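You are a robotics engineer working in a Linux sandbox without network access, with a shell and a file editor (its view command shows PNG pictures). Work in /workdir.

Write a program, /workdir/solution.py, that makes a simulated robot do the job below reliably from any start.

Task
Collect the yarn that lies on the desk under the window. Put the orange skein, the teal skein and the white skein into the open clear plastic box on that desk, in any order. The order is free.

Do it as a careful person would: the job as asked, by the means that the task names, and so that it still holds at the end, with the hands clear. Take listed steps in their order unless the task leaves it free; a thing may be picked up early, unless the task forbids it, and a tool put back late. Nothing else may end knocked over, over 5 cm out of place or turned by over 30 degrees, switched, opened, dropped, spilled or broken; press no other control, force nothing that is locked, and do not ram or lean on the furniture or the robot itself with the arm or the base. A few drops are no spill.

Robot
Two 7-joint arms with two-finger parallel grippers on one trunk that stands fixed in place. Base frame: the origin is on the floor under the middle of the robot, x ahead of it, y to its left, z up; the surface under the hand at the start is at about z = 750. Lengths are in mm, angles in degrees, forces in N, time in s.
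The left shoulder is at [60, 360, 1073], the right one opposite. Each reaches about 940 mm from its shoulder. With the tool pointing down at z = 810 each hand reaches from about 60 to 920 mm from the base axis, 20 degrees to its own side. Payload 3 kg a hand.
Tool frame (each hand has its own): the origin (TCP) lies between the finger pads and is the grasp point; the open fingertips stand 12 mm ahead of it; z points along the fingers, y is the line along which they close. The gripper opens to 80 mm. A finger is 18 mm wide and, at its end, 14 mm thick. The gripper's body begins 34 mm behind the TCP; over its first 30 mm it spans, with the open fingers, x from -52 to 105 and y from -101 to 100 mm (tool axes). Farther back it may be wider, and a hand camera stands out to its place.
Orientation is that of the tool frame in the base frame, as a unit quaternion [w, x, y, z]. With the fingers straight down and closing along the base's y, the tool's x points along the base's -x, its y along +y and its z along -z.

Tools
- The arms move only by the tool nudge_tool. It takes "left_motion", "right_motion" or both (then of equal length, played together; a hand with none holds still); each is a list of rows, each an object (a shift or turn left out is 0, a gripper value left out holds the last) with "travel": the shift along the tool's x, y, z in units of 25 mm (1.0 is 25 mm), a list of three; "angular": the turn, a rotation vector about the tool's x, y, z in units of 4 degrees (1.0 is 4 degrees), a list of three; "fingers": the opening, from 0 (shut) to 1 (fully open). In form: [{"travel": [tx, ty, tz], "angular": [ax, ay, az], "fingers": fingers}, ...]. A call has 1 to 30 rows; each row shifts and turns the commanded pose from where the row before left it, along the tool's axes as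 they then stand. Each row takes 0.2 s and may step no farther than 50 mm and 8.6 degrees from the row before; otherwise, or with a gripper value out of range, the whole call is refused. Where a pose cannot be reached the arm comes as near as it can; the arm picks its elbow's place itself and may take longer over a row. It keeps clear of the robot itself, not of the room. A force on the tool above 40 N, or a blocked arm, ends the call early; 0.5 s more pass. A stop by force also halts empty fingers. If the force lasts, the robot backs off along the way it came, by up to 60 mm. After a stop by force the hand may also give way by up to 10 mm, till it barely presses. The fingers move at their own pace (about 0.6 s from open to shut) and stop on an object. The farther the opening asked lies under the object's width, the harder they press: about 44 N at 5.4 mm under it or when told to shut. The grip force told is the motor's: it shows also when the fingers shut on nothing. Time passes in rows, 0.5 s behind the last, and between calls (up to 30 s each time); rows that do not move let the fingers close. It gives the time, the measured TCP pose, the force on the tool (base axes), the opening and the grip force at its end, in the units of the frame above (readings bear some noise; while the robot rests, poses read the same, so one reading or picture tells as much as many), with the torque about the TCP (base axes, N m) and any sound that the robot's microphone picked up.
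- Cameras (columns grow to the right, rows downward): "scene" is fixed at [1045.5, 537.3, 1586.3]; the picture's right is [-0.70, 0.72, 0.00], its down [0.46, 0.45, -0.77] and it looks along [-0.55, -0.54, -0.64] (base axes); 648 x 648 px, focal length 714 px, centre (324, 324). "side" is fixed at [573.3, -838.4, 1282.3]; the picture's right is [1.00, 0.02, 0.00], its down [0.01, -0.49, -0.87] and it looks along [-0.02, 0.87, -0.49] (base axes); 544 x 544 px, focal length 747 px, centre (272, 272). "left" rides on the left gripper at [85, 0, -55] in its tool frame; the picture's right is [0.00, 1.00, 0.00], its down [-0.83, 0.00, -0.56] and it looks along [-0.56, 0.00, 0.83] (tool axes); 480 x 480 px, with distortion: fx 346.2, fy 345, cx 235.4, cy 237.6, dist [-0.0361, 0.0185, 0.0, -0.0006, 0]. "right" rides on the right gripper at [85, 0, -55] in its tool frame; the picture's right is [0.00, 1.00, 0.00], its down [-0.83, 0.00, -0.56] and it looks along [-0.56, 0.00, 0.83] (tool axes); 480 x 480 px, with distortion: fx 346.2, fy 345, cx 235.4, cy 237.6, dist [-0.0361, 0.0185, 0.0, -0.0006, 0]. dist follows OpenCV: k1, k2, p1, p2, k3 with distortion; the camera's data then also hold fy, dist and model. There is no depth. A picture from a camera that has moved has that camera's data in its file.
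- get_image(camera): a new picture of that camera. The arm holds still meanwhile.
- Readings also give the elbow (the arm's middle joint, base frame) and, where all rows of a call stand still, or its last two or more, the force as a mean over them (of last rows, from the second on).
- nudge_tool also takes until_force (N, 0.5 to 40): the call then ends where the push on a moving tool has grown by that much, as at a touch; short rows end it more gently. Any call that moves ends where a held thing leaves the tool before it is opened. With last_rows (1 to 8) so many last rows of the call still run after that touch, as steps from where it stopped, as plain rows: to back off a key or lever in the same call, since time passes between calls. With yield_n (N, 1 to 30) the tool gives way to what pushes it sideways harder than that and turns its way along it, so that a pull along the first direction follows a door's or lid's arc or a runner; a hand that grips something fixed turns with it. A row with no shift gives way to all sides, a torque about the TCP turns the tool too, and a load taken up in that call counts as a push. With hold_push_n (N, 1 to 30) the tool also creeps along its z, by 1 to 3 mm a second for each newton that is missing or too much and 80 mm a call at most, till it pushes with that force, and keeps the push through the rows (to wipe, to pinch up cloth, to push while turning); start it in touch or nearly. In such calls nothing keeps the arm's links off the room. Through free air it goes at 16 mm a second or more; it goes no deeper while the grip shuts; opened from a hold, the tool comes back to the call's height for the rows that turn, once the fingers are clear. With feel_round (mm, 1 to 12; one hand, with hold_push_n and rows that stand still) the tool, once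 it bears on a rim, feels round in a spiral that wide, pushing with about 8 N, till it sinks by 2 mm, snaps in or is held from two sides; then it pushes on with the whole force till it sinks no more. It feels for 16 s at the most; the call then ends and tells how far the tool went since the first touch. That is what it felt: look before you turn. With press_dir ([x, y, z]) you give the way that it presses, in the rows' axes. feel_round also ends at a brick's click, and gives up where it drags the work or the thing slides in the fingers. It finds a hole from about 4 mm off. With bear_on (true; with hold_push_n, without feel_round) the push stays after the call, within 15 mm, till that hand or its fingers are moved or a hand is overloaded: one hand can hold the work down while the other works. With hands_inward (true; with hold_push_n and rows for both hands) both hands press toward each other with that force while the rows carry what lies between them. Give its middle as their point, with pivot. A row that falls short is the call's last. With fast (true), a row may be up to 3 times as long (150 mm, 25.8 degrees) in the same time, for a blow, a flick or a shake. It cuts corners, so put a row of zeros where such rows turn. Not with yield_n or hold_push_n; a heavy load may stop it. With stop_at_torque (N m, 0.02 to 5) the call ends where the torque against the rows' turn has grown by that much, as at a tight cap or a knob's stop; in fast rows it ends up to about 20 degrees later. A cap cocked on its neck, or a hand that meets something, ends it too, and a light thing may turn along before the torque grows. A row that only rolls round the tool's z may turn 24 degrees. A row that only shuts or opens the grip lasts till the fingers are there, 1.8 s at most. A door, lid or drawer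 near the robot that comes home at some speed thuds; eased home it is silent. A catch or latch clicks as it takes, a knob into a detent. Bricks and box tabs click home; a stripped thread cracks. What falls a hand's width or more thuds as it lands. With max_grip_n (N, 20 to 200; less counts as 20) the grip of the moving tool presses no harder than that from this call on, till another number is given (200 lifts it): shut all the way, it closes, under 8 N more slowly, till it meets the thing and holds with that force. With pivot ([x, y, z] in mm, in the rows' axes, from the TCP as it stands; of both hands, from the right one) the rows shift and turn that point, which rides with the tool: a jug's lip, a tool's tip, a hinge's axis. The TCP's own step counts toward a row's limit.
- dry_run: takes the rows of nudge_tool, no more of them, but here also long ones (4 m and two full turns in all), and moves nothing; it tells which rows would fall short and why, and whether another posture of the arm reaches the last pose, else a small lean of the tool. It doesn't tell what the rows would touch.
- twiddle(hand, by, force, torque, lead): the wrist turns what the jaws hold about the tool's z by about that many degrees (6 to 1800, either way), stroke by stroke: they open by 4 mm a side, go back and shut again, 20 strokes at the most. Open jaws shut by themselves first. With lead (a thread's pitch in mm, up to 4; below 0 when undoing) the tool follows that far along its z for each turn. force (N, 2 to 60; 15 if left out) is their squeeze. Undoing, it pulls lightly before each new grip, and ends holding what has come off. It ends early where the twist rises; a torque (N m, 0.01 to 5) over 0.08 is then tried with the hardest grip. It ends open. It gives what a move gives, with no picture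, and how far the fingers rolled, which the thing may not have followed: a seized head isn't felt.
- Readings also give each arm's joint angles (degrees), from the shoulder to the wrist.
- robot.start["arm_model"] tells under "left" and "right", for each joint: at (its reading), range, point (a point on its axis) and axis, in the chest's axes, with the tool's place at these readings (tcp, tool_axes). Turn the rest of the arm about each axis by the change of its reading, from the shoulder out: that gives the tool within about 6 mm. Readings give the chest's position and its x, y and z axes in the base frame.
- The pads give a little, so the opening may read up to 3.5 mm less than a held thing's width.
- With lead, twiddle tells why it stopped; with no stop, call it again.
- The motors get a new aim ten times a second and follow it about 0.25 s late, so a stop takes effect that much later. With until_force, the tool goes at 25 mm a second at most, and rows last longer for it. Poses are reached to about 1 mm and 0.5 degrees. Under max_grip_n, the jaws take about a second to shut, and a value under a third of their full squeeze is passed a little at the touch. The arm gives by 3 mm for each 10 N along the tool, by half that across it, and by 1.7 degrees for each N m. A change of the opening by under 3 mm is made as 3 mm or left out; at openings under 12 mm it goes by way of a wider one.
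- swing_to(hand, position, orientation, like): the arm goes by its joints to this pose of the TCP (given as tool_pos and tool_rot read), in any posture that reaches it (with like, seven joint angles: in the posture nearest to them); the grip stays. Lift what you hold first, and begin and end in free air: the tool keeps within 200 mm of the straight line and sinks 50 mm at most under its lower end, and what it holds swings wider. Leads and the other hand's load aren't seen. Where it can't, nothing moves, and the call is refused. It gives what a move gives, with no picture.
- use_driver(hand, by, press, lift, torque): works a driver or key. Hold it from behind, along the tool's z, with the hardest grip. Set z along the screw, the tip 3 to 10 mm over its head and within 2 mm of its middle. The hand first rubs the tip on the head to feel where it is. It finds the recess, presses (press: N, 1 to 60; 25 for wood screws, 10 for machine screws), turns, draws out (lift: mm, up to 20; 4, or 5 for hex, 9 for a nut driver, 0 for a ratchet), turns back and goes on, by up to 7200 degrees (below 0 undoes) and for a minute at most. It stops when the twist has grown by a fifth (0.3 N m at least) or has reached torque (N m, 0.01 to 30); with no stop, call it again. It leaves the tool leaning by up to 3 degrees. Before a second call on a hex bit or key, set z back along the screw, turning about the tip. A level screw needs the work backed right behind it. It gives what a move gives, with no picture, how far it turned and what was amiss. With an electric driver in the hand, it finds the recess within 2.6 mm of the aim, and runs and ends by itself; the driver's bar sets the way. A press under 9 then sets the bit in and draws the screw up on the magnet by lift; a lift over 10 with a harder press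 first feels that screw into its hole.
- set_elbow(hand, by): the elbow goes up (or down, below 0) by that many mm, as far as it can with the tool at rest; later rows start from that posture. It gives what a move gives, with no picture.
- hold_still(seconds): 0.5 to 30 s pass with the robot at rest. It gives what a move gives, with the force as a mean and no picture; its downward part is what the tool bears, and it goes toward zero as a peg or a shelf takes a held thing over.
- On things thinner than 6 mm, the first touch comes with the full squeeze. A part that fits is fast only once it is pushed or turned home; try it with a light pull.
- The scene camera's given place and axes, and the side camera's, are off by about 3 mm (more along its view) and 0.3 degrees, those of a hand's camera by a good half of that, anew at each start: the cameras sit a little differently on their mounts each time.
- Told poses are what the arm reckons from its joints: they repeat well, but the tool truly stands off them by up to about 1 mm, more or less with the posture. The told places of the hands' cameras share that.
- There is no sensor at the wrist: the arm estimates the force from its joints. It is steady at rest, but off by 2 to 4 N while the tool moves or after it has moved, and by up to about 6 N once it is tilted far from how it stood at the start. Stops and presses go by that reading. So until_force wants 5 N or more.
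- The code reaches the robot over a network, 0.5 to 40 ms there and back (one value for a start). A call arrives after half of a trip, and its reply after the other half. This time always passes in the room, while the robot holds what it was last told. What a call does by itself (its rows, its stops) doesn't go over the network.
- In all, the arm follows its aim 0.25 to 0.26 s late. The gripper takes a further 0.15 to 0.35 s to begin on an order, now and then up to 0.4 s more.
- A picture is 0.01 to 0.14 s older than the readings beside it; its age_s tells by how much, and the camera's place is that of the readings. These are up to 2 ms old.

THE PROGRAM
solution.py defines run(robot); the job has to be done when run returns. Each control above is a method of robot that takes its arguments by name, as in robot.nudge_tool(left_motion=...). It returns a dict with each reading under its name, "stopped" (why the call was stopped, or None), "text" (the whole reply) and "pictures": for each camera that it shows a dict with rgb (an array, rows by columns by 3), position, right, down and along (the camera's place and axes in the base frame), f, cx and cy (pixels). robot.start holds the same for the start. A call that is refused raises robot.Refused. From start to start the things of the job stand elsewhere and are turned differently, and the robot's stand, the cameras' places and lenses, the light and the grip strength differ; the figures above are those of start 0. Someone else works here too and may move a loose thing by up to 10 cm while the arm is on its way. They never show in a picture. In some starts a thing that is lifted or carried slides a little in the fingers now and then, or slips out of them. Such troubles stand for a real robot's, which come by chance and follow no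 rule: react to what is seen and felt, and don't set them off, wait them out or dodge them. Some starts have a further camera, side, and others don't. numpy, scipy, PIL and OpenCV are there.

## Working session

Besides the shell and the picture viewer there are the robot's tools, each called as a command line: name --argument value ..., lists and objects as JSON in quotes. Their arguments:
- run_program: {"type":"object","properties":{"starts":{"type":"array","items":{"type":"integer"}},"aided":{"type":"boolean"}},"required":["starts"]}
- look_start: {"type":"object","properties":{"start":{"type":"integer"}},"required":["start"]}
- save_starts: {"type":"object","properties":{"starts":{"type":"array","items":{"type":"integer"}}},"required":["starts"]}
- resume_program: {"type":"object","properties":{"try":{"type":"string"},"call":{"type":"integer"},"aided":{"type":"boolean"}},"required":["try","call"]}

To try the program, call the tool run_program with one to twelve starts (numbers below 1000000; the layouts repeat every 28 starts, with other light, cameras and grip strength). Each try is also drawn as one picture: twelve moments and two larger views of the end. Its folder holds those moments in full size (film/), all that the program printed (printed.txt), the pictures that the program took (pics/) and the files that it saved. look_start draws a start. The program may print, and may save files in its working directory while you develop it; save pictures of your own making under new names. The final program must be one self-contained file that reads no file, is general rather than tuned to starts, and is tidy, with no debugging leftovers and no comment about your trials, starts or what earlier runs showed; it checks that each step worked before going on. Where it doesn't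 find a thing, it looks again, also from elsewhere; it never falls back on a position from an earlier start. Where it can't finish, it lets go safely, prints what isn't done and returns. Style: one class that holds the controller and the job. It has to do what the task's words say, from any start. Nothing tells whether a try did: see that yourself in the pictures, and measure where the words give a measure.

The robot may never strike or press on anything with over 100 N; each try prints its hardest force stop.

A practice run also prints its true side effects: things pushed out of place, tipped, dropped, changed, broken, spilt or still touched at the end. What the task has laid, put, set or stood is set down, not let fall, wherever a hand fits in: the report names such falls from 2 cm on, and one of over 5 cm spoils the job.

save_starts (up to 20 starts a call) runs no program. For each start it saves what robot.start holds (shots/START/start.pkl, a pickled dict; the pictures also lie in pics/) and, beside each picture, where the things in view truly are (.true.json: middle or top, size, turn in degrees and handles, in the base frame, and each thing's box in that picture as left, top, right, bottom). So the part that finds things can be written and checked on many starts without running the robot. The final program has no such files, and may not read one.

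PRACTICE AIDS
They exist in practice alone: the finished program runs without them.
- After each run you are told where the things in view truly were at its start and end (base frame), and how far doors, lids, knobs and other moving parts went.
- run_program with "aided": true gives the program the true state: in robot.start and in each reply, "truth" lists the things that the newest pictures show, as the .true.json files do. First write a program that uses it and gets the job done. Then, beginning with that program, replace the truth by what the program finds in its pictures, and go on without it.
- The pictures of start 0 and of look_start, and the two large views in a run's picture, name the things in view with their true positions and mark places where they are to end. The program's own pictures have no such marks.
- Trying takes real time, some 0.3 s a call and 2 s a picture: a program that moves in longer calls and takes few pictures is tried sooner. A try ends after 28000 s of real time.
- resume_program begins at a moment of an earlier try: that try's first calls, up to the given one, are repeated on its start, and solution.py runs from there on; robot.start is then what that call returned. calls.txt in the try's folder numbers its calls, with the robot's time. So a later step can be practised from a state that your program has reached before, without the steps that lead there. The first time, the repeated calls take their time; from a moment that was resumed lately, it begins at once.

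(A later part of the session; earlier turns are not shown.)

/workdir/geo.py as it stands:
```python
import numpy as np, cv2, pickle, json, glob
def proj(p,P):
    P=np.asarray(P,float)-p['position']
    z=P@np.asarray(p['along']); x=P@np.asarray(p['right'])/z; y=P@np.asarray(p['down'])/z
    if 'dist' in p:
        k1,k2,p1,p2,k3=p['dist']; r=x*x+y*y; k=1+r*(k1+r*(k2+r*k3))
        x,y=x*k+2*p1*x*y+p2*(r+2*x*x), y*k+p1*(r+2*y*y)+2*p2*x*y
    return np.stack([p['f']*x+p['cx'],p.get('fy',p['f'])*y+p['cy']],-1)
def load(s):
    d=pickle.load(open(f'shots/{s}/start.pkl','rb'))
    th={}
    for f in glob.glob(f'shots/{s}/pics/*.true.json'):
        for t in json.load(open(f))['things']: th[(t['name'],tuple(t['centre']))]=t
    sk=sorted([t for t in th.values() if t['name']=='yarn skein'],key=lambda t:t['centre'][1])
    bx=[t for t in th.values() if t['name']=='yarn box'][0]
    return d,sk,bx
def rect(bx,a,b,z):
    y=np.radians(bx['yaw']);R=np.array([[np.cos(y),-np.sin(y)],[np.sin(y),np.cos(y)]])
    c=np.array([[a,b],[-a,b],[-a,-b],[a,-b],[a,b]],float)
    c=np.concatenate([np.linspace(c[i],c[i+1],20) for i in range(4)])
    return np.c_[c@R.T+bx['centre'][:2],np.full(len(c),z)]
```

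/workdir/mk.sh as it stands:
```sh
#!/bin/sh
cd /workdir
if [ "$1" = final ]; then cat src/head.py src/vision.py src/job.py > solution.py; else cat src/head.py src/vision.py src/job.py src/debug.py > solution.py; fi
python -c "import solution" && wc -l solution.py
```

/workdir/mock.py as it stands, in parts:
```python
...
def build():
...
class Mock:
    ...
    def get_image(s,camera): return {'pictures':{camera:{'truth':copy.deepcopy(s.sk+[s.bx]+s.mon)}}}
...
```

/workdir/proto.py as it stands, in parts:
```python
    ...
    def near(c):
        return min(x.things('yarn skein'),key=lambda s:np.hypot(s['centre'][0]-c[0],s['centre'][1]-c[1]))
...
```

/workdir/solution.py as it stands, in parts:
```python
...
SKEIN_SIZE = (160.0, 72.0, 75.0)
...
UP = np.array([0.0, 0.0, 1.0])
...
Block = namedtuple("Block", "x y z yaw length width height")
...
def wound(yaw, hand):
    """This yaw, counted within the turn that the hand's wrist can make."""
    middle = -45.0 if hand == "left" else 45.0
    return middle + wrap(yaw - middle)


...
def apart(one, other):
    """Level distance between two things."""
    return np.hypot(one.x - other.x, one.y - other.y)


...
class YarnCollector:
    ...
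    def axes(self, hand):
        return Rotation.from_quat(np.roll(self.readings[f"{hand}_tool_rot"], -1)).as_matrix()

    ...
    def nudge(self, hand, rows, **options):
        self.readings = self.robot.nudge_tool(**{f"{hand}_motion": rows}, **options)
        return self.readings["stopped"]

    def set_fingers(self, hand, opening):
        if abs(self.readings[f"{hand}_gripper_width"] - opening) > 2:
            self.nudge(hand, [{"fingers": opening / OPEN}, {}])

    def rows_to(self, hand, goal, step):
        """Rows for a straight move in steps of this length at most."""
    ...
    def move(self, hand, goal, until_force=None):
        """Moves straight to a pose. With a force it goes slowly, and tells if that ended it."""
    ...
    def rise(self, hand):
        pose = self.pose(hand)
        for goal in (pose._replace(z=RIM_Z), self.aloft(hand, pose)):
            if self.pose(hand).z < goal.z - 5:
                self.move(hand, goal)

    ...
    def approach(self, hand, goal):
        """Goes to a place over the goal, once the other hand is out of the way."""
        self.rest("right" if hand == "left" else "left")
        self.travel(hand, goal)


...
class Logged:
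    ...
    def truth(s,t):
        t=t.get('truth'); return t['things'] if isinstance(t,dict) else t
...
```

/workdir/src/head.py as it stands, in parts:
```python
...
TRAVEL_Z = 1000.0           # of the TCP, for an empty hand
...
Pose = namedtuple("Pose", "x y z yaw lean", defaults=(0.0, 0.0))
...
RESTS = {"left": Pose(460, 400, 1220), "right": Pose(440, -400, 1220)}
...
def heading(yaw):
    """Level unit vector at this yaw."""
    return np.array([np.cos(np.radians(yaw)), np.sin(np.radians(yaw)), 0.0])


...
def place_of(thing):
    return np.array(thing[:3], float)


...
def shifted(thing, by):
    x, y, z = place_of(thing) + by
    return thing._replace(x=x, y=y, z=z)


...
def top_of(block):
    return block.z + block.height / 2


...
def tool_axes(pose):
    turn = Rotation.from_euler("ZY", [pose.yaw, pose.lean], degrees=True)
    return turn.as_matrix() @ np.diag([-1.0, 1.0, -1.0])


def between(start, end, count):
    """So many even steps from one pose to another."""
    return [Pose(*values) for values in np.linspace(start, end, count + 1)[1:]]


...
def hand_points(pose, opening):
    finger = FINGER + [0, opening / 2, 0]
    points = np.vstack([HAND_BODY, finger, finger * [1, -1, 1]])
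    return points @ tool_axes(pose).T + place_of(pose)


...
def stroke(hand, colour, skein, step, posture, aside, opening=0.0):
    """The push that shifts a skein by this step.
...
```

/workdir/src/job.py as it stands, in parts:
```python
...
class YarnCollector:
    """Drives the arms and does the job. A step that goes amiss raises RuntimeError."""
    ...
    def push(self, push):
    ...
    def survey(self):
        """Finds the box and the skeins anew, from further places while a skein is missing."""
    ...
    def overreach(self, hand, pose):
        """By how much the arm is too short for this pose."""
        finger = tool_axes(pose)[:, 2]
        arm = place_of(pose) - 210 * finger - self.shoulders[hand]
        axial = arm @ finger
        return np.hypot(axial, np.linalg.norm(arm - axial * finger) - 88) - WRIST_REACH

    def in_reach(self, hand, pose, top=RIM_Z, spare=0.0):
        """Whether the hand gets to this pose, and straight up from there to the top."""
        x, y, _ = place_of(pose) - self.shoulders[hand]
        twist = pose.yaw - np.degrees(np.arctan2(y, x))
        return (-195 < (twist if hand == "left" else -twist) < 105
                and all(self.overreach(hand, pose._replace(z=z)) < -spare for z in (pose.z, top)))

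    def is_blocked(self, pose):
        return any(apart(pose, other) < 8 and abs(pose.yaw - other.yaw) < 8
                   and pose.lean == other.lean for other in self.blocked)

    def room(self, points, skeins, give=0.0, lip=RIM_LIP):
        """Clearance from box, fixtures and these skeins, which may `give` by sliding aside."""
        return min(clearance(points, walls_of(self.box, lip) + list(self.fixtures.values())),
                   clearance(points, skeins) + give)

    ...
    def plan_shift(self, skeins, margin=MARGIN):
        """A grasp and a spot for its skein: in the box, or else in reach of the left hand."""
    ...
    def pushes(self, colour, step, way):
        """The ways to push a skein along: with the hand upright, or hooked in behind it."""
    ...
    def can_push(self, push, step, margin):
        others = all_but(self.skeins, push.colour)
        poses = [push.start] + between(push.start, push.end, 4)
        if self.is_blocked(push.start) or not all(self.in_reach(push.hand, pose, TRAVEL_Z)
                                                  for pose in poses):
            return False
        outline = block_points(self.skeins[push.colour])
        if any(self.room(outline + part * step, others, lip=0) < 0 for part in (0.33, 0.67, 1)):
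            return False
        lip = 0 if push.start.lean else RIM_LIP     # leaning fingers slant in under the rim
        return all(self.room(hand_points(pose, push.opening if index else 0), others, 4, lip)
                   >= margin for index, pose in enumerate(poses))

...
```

```bash
cd /workdir && cat > t5.py <<'E'
import sys,cv2,numpy as np,mock,t4
ns=mock.build(); globals().update(ns); m=mock.Mock(3,ns); J=YarnCollector(m); J.survey()
J.skeins={'white':J.skeins['white']}
k=J.skeins['white']; print(k,J.box,J.fixtures['screen'])
for turn in (0,90,180,270):
  for d in (30,50,70):
    way=k.yaw+turn; step=d*heading(way); moved=shifted(k,step)
    sh=J.plan_shift({'white':moved},12)
    print(turn,d,np.round(moved[:2]),len(list(J.pushes('white',step,way))),sh and (sh[0].hand,sh[0].past))
way=k.yaw+270; step=30*heading(way)
for hand in RESTS:
  for aside in (0,15,-15):
    p=stroke(hand,'white',k,step,Pose(0,0,top_of(k)+6,way,35),aside)
    print(hand,aside,np.round(p.start),[round(J.overreach(hand,q._replace(z=z))) for q in (p.start,p.end) for z in (q.z,1000)],J.in_reach(hand,p.start,1000),round(J.room(hand_points(p.start,0),[],4,0),1),round(J.room(hand_points(p.end,0),[],4,0),1))
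E
OMP_NUM_THREADS=1 python t5.py | sed 's/np.float64(\([-0-9.]*\))/\1/g' | cut -c1-300
```

```text
Block(x=701.0, y=52.0, z=787.0, yaw=19.0, length=160.0, width=72.0, height=75.0) Block(x=670.0, y=290.0, z=830.0, yaw=0.0, length=248.0, width=298.0, height=160.0) Block(x=956.7192088115867, y=69.64841865249161, z=1010.0, yaw=77.875, length=546.0, width=100, height=360.0)
0 30 [729.  62.] 4 None
0 50 [748.  68.] 0 None
0 70 [767.  75.] 0 None
90 30 [691.  80.] 3 None
90 50 [685.  99.] 0 None
90 70 [678. 118.] 0 None
180 30 [673.  42.] 0 None
180 50 [654.  36.] 0 None
180 70 [635.  29.] 0 ('left', 40)
270 30 [711.  24.] 0 ('left', 40)
270 50 [717.   5.] 0 ('left', 0)
270 70 [724. -14.] 0 ('left', 0)
left 0 [686.  95. 830. -71.  35.] [-23, -11, 2, 14] True 9.1 29.3
left 15 [700. 100. 830. -71.  35.] [-13, -2, 12, 23] True 4.2 26.4
left -15 [672.  90. 830. -71.  35.] [-33, -20, -7, 5] True 13.5 32.1
right 0 [686.  95. 830. -71.  35.] [-46, -44, -50, -47] False 9.1 29.3
right 15 [700. 100. 830. -71.  35.] [-31, -29, -35, -33] False 4.2 26.4
right -15 [672.  90. 830. -71.  35.] [-60, -58, -65, -62] False 13.5 32.1
```

```bash
cd /workdir && python - <<'E'
j=open('src/job.py').read()
j=j.replace('''        x, y, _ = place_of(pose) - self.shoulders[hand]
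''','''        x, y, _ = wrist_of(pose) - self.shoulders[hand]
''')
j=j.replace('''        arm = place_of(pose) - 210 * finger - self.shoulders[hand]
''','''        arm = wrist_of(pose) - self.shoulders[hand]
''')
j=j.replace('''        if self.is_blocked(push.start) or not all(self.in_reach(push.hand, pose, TRAVEL_Z)
                                                  for pose in poses):
            return False
''','''        if self.is_blocked(push.start) or not (self.in_reach(push.hand, push.start, TRAVEL_Z)
                                               and self.in_reach(push.hand, push.end)):
            return False
''')
open('src/job.py','w').write(j)
h=open('src/head.py').read()
h=h.replace('''def between(start''','''def wrist_of(pose):
    return place_of(pose) - 210 * tool_axes(pose)[:, 2]


def between(start''')
open('src/head.py','w').write(h)
E
./mk.sh && OMP_NUM_THREADS=1 timeout 570 python mock.py 0 224 | cut -c1-400 | grep -v "^Setback"
```

```text
1011 solution.py
2 2 Lt . Ro/p40 Lo . 4s re left
Not seen in the box: white
[(746, -327, 178), (639, -151, -19), (662, 37, 178), (670, 240, 0)] 
5 5 Lt/p-15 . Ro Lo . 5s re left
Not seen in the box: white
[(700, -300, 0), (662, -166, -33), (668, 31, 0), (670, 240, 0)] 
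9 9 Lt . Ro Lo . 4s re left
Not seen in the box: white
[(805, -268, 1), (637, -89, 6), (747, 55, -32), (670, 290, 0)] 
0 28 Lt/flip . Ro/p40/flip Lo . 3s re left
Not seen in the box: white
[(643, -322, -180), (594, -169, 68), (806, -18, -85), (634, 250, -176)] 
3 31 Rt Lt . Ro/p40/flip Lo . 5s re left
Not seen in the box: white
[(609, -264, 0), (716, -129, 26), (618, 66, 19), (670, 290, 0)] 
5 61 Lt/p-15 . Ro Lo . 3s re left
Not seen in the box: white
[(700, -300, 0), (662, -166, -33), (777, -21, 0), (670, 240, 0)] 
11 67 Lt . Ro Lo . 3s re left
Not seen in the box: white
[(725, -196, 175), (678, -56, -141), (782, 134, 0), (720, 340, 0)] 
0 84 Lt/flip . Ro/p40/flip Lo . 3s re left
Not seen in the box: white
[(643, -322, -180), (594, -169, 68), (800, -69, -85), (634, 250, -176)] 
1 113 Lo . Lt . 2s re left
Not seen in the box: white
[(591, -209, 177), (632, -107, 170), (790, 66, 31), (642, 297, 168)] 
5 117 Lt/p-15 . Ro Lo . 4s re left
Not seen in the box: white
[(700, -300, 0), (662, -166, -33), (631, 38, 0), (670, 240, 0)] 
7 119 Lt . Ro Lo . 3s re left
Not seen in the box: white
[(679, -200, 159), (671, -40, 177), (765, 129, -1), (670, 340, 0)] 
18 130 Lt . Ro Lo . 3s re left
Not seen in the box: white
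[(669, -287, 5), (630, -148, 159), (737, 10, 0), (670, 240, 0)] 
24 136 Lt . PUSH(r,lean0,37) Lo/p40/flip . 3s re left
Not seen in the box: white
[(655, -219, 176), (594, -70, 13), (751, 101, 20), (670, 340, 0)] 
3 143 Rt Lt . Ro/p40/flip Lo . 3s re left
Not seen in the box: white
[(609, -264, 0), (716, -129, 26), (775, 41, 19), (670, 290, 0)] 
6 146 Lt . Ro Lo . 4s re left
Not seen in the box: white
[(700, -250, 0), (638, -142, -180), (580, 85, -30), (642, 299, -91)] 
7 147 Lt . Ro Lo . 3s re left
Not seen in the box: white
[(679, -200, 159), (671, -40, 177), (779, 110, -1), (670, 340, 0)] 
11 151 Lt . Ro Lo . 3s re left
Not seen in the box: white
[(725, -196, 175), (678, -56, -141), (675, 145, 0), (720, 340, 0)] 
18 158 Lt . Ro Lo . 4s re left
Not seen in the box: white
[(669, -287, 5), (630, -148, 159), (722, 12, 0), (670, 240, 0)] 
19 159 Lt . Ro/p40 Lo . 4s re left
Not seen in the box: white
[(624, -265, 8), (700, -110, 0), (686, 38, 167), (647, 262, 8)] 
25 165 Lw . PUSH(r,lean35,33) Ro/p-15 Lo . 5s are left
Not seen in the box: teal
[(740, -317, 175), (797, -157, 84), (600, -23, -96), (634, 288, 1)] 
26 166 Lt . Lo/p40/flip . 3s re left
Not seen in the box: white
[(664, -188, 177), (700, -60, 0), (667, 117, 171), (658, 322, 177)] 
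14 182 Lt . Ro/p40/flip Lo . 4s re left
Not seen in the box: white
[(634, -316, 165), (635, -177, 4), (639, 26, -169), (646, 233, -170)] 
0 196 Lt/flip . Ro/p40/flip Lo . 3s re left
Not seen in the box: white
[(643, -322, -180), (594, -169, 68), (804, -53, -85), (634, 250, -176)] 
```

```bash
cd /workdir && cat > src/exp.py <<'E'

def run(robot):
    L=Logged(robot); J=YarnCollector(L); J.fixtures={}
    def sk(near):
        t=L.truth(L.get_image(camera='scene'))
        a=min((a for a in t if a['name']=='yarn skein'),key=lambda a:np.hypot(a['centre'][0]-near[0],a['centre'][1]-near[1]))
        return Block(*a['centre'],a['yaw'],*SKEIN_SIZE),a['tilt']
    def drag(hand,near,way,lean,back,dist,press):
        k,_=sk(near); ahead=heading(way)
        p=Pose(*(place_of(k)-back*ahead)[:2],top_of(k)+12,wound(way,hand),lean)
        J.approach(hand,p); J.set_fingers(hand,0)
        J.move(hand,shifted(p,20*UP))
        J.move(hand,shifted(p,-20*UP),press)
        q=J.pose(hand); f0=np.round(J.readings[hand+'_wrist_force'])
        st=J.move(hand,shifted(q,dist*ahead),18); f1=np.round(J.readings[hand+'_wrist_force'])
        k1,t1=sk(near); q1=J.pose(hand)
        J.rise(hand); k2,t2=sk(k1[:2])
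        print(way,lean,back,press,'z',round(q.z-top_of(k)),f0,f1,st,'hand',round(apart(q,q1)),'skein',np.round(place_of(k2)-place_of(k)),'turn',k2.yaw-k.yaw,'tilt',t1,t2)
        return k2[:2]
    n=drag('left',(637,-89),-90,35,20,50,7)
    n=drag('right',n,0,35,0,50,7)
    n=drag('right',n,180,35,-50,50,7)
    n=drag('right',n,90,0,20,40,7)
    n=drag('left',n,-90,35,20,40,12)
E
./mk.sh && cat src/exp.py >> solution.py
```

```text
1011 solution.py
```

run_program --starts '[9]' --aided true

```text
start 9: the program crashed; ended at 16 s after 10 calls; force stops 0; side effects: yarn skein is still touched; picture: runs/017_start9/film.png
truly, at the start (base frame, mm): yarn skein middle [805.0, -268.0, 787.0], turned 1.0 degrees; yarn box middle [670.0, 290.0, 830.0], turned 0.0 degrees; yarn skein middle [677.0, 44.0, 787.0], turned -32.0 degrees; yarn skein middle [637.0, -89.0, 787.0], turned 6.0 degrees; webcam shutter middle [913.0, 77.0, 1173.0], slid to 0.0 (shut 0.0, open 22.0)
truly, at the end (base frame, mm): yarn skein middle [805.0, -268.0, 787.0], turned 1.0 degrees; yarn box middle [670.0, 290.0, 830.0], turned 0.0 degrees; yarn skein middle [677.0, 44.0, 787.0], turned -32.0 degrees; yarn skein middle [636.0, -92.0, 787.0], turned 6.0 degrees; sale computer power button middle [875.0, -139.0, 839.0], slid to -0.0 (shut 0.0, open 2.0); sale computer middle [964.0, 66.0, 967.0], turned -103.0 degrees; calculator plus key middle [841.0, 268.0, 764.0], slid to -0.0 (shut 0.0, open 2.0); memo pad middle [762.0, -477.0, 818.0], turned -95.0 degrees; tablet case middle [761.0, -479.0, 810.0], turned -97.0 degrees; calculator minus key middle [863.0, 260.0, 764.0], slid to -0.0 (shut 0.0, open 2.0); day planner middle [767.0, -478.0, 781.0],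 turned -99.0 degrees; sale computer cord middle [1044.0, -165.0, 795.0]; pocket folder middle [761.0, -484.0, 797.0], turned -96.0 degrees; calculator times key middle [885.0, 252.0, 764.0], slid to -0.0 (shut 0.0, open 2.0); pocket folder middle [765.0, -484.0, 768.0], turned -98.0 degrees; order book middle [765.0, -482.0, 757.0], turned -96.0 degrees
truly, parts that move: webcam shutter slides from 0 (shut) to 22 (open) mm: 0 at the start, 0 to 0 on the way, 0 at the end; sale computer power button slides from 0 (shut) to 2 (open) mm: -0 at the start, -0 to -0 on the way, -0 at the end; calculator plus key slides from 0 (shut) to 2 (open) mm: -0 at the start, -0 to -0 on the way, -0 at the end; calculator minus key slides from 0 (shut) to 2 (open) mm: -0 at the start, -0 to -0 on the way, -0 at the end; calculator times key slides from 0 (shut) to 2 (open) mm: -0 at the start, -0 to -0 on the way, -0 at the end; calculator slash key slides from 0 (shut) to 2 (open) mm: -0 at the start, -0 to -0 on the way, -0 at the end; calculator equals key slides from 0 (shut) to 2 (open) mm: -0 at the start, -0 to -0 on the way, -0 at the end; calculator three key slides from 0 (shut) to 2 (open) mm: -0 at the start, -0 to -0 on the way, -0 at the end
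Traceback (most recent call last):
  File "solution.py", line 1031, in run
    n=drag('left',(637,-89),-90,35,20,50,7)
  File "solution.py", line 1026, in drag
    st=J.move(hand,shifted(q,dist*ahead),18); f1=np.round(J.readings[hand+'_wrist_force'])
  File "solution.py", line 898, in move
    raise RuntimeError(f"the {hand} hand falls short of its aim")
RuntimeError: the left hand falls short of its aim
```

```bash
cd /workdir && cut -c1-170 runs/017_start9/log.txt | tail -9; python - <<'E'
s=open('/workdir/src/exp.py').read()
s=s[:s.index("    n=drag('left',(637")]+'''    n=(637,-89)
    for a in (('right',-90,35,20,50,7),('right',0,35,0,50,7),('right',180,35,-50,50,7),('right',90,0,20,40,7),('right',-90,35,20,40,12)):
        try: n=drag(a[0],n,*a[1:])
        except RuntimeError as e: print(a,e); J.rise(a[0])
'''
open('/workdir/src/exp.py','w').write(s)
E
./mk.sh && cat src/exp.py >> solution.py
```

```text
5 t=9.1 drag/move left [637, -69, 857] F=[1, -3, 1] w=0.0/25.2 
6 t=11.1 drag/move left [638, -69, 840] F=[0, -2, 1] w=0.0/26.1 stopped in row 8 (left hand): the force on the tool changed by as much as was asked; the commanded pose no
7 t=12.3 drag/move left [636, -75, 840] F=[0, -2, 1] w=0.0/26.2 
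      T [('box', [670, 290, 830], 0, 0), ('ske', [636, -90, 787], 6, 0), ('ske', [677, 44, 787], -32, 0), ('ske', [805, -268, 787], 1, 0)]
8 t=13.4 drag/move left [634, -77, 840] F=[0, 0, 1] w=0.0/25.8 
      T [('box', [670, 290, 830], 0, 0), ('ske', [636, -91, 787], 6, 0), ('ske', [677, 44, 787], -32, 0), ('ske', [805, -268, 787], 1, 0)]
9 t=14.5 drag/move left [631, -81, 840] F=[-1, 0, 2] w=0.0/25.8 
10 t=15.8 drag/move left [629, -82, 840] F=[0, -2, 0] w=0.0/25.6 
      T [('box', [670, 290, 830], 0, 0), ('ske', [636, -92, 787], 6, 0), ('ske', [677, 44, 787], -32, 0), ('ske', [805, -268, 787], 1, 0)]
1011 solution.py
```

run_program --starts '[9]' --aided true

```text
start 9: the program ran to its end; ended at 73 s after 47 calls; force stops 3, the hardest at 40 N; side effects: none; picture: runs/018_start9/film.png
truly, at the start (base frame, mm): yarn skein middle [805.0, -268.0, 787.0], turned 1.0 degrees; yarn box middle [670.0, 290.0, 830.0], turned 0.0 degrees; yarn skein middle [677.0, 44.0, 787.0], turned -32.0 degrees; yarn skein middle [637.0, -89.0, 787.0], turned 6.0 degrees; webcam shutter middle [913.0, 77.0, 1173.0], slid to 0.0 (shut 0.0, open 22.0)
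truly, at the end (base frame, mm): yarn skein middle [805.0, -268.0, 787.0], turned 1.0 degrees; yarn box middle [670.0, 290.0, 830.0], turned 0.0 degrees; yarn skein middle [677.0, 44.0, 787.0], turned -31.0 degrees; yarn skein middle [642.0, -74.0, 787.0], turned 6.0 degrees; sale computer power button middle [875.0, -139.0, 839.0], slid to -0.0 (shut 0.0, open 2.0); sale computer middle [964.0, 66.0, 967.0], turned -103.0 degrees; webcam shutter middle [913.0, 77.0, 1173.0], slid to 0.0 (shut 0.0, open 22.0); memo pad middle [762.0, -477.0, 818.0], turned -95.0 degrees
truly, parts that move: webcam shutter slides from 0 (shut) to 22 (open) mm: 0 at the start, 0 to 0 on the way, 0 at the end; sale computer power button slides from 0 (shut) to 2 (open) mm: -0 at the start, -0 to -0 on the way, -0 at the end; calculator plus key slides from 0 (shut) to 2 (open) mm: -0 at the start, -0 to -0 on the way, -0 at the end; calculator minus key slides from 0 (shut) to 2 (open) mm: -0 at the start, -0 to -0 on the way, -0 at the end; calculator times key slides from 0 (shut) to 2 (open) mm: -0 at the start, -0 to -0 on the way, -0 at the end; calculator slash key slides from 0 (shut) to 2 (open) mm: -0 at the start, -0 to -0 on the way, -0 at the end; calculator equals key slides from 0 (shut) to 2 (open) mm: -0 at the start, -0 to -0 on the way, -0 at the end; calculator three key slides from 0 (shut) to 2 (open) mm: -0 at the start, -0 to -0 on the way, -0 at the end
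-90 35 20 7 z 15 [ 0. -2. -1.] [ 1. -2.  1.] True hand 0 skein [0. 0. 0.] turn 0.0 tilt 0 0
0 35 0 7 z 14 [ 1. -1.  0.] [ 0. -1.  8.] False hand 49 skein [10.  0.  0.] turn 0.0 tilt 0 0
180 35 -50 7 z 15 [1. 1. 0.] [ 1. -0. -0.] False hand 48 skein [-8.  0.  0.] turn 0.0 tilt 0 0
90 0 20 7 z 8 [ 0. -2.  2.] [-1. -3.  4.] False hand 40 skein [ 3. 22.  0.] turn 0.0 tilt 0 0
-90 35 20 12 z 14 [-0. -1.  3.] [ 1. -1.  1.] False hand 40 skein [ 0. -7.  0.] turn 0.0 tilt 0 0
```

```bash
cd /workdir && cat > src/exp.py <<'E'

def run(robot):
    L=Logged(robot); J=YarnCollector(L); J.fixtures={}
    def sk(near):
        t=L.truth(L.get_image(camera='scene'))
        a=min((a for a in t if a['name']=='yarn skein'),key=lambda a:np.hypot(a['centre'][0]-near[0],a['centre'][1]-near[1]))
        return Block(*a['centre'],a['yaw'],*SKEIN_SIZE),a['tilt']
    def drag(hand,near,way,yaw,lean,back,dist,press,step):
        k,_=sk(near); ahead=heading(way)
        p=Pose(*(place_of(k)-back*ahead)[:2],top_of(k)+15,wound(yaw,hand),lean)
        J.approach(hand,p); J.set_fingers(hand,0)
        J.move(hand,shifted(p,20*UP))
        J.move(hand,shifted(p,2*UP),7)
        down=(-UP@J.axes(hand)).tolist()
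        J.nudge(hand,[{}]*4,hold_push_n=press,press_dir=down)
        q=J.pose(hand); f0=np.round(J.readings[hand+'_wrist_force'])
        st=J.nudge(hand,J.rows_to(hand,shifted(q,dist*ahead),step),hold_push_n=press,press_dir=down); f1=np.round(J.readings[hand+'_wrist_force'])
        k1,t1=sk(near); q1=J.pose(hand)
        J.rise(hand); k2,t2=sk(k1[:2])
        print(way,lean,press,step,'z',round(q.z-top_of(k)),round(q1.z-top_of(k)),f0,f1,st,'hand',round(apart(q,q1)),'skein',np.round(place_of(k2)-place_of(k))[:2],'turn',k2.yaw-k.yaw,'tilt',t1,t2)
        return k2[:2]
    n=(637,-89)
    for a in ((-90,-90,35,20,50,6,5),(0,0,35,40,80,6,5),(180,180,35,30,80,10,5),(90,0,0,25,50,6,5),(-90,0,0,25,50,10,2),(0,0,0,50,100,6,15),(-90,-90,35,20,50,10,15)):
        try: n=drag('right',n,*a)
        except RuntimeError as e: print(a,e); J.rise('right')
E
./mk.sh && cat src/exp.py >> solution.py
```

```text
1011 solution.py
```

run_program --starts '[9]' --aided true

```text
start 9: the program ran to its end; ended at 105 s after 78 calls; force stops 6, the hardest at 40 N; side effects: none; picture: runs/019_start9/film.png
truly, at the start (base frame, mm): yarn skein middle [805.0, -268.0, 787.0], turned 1.0 degrees; yarn box middle [670.0, 290.0, 830.0], turned 0.0 degrees; yarn skein middle [677.0, 44.0, 787.0], turned -32.0 degrees; yarn skein middle [637.0, -89.0, 787.0], turned 6.0 degrees; webcam shutter middle [913.0, 77.0, 1173.0], slid to 0.0 (shut 0.0, open 22.0)
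truly, at the end (base frame, mm): yarn skein middle [805.0, -268.0, 787.0], turned 1.0 degrees; yarn box middle [670.0, 290.0, 830.0], turned 0.0 degrees; yarn skein middle [679.0, 48.0, 787.0], turned -29.0 degrees; yarn skein middle [701.0, -99.0, 787.0], turned 6.0 degrees; sale computer power button middle [875.0, -139.0, 839.0], slid to -0.0 (shut 0.0, open 2.0); sale computer middle [964.0, 66.0, 967.0], turned -103.0 degrees; webcam shutter middle [913.0, 77.0, 1173.0], slid to 0.0 (shut 0.0, open 22.0); sale computer cord middle [1044.0, -165.0, 795.0]; memo pad middle [762.0, -477.0, 818.0], turned -95.0 degrees; tablet case middle [761.0, -479.0, 810.0], turned -97.0 degrees; pocket folder middle [761.0, -484.0, 797.0], turned -96.0 degrees; day planner middle [767.0, -478.0, 781.0], turned -99.0 degrees
truly, parts that move: webcam shutter slides from 0 (shut) to 22 (open) mm: 0 at the start, 0 to 0 on the way, 0 at the end; sale computer power button slides from 0 (shut) to 2 (open) mm: -0 at the start, -0 to -0 on the way, -0 at the end; calculator plus key slides from 0 (shut) to 2 (open) mm: -0 at the start, -0 to -0 on the way, -0 at the end; calculator minus key slides from 0 (shut) to 2 (open) mm: -0 at the start, -0 to -0 on the way, -0 at the end; calculator times key slides from 0 (shut) to 2 (open) mm: -0 at the start, -0 to -0 on the way, -0 at the end; calculator slash key slides from 0 (shut) to 2 (open) mm: -0 at the start, -0 to -0 on the way, -0 at the end; calculator equals key slides from 0 (shut) to 2 (open) mm: -0 at the start, -0 to -0 on the way, -0 at the end; calculator three key slides from 0 (shut) to 2 (open) mm: -0 at the start, -0 to -0 on the way, -0 at the end
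-90 35 6 5 z 13 13 [ 2. -0.  2.] [-3. -5. 12.] stopped in row 2 (right hand): the force on the tool passed its limit at 40 N (the readings are from after the stop); the commanded pose is now the measured one hand 1 skein [0. 0.] turn 0.0 tilt 0 0
0 35 6 5 z 14 12 [ 1. -2.  2.] [ 0. -0.  4.] None hand 81 skein [45.  1.] turn 0.0 tilt 0 0
180 35 10 5 z 15 -1 [-0. -0.  0.] [ 4.  0. 12.] None hand 80 skein [-47.   2.] turn 0.0 tilt 0 0
90 0 6 5 z 10 7 [ 0. -1.  1.] [ 2. -4.  4.] None hand 49 skein [ 2. 29.] turn 1.0 tilt 0 0
-90 0 10 2 z 7 -4 [-1. -2.  9.] [-3.  4. 10.] None hand 47 skein [  5. -12.] turn 0.0 tilt 0 0
0 0 6 15 z 10 9 [ 1. -2.  4.] [ 0. -1.  1.] stopped in row 7 (right hand): the force on the tool passed its limit at 40 N (the readings are from after the stop); the commanded pose is now the measured one hand 77 skein [57.  2.] turn 0.0 tilt 0 0
-90 35 10 15 z 14 11 [ 2. -1.  1.] [-0.  0.  4.] stopped in row 4 (right hand): the force on the tool passed its limit at 40 N (the readings are from after the stop); the commanded pose is now the measured one hand 51 skein [  2. -32.] turn -1.0 tilt 0 0
```

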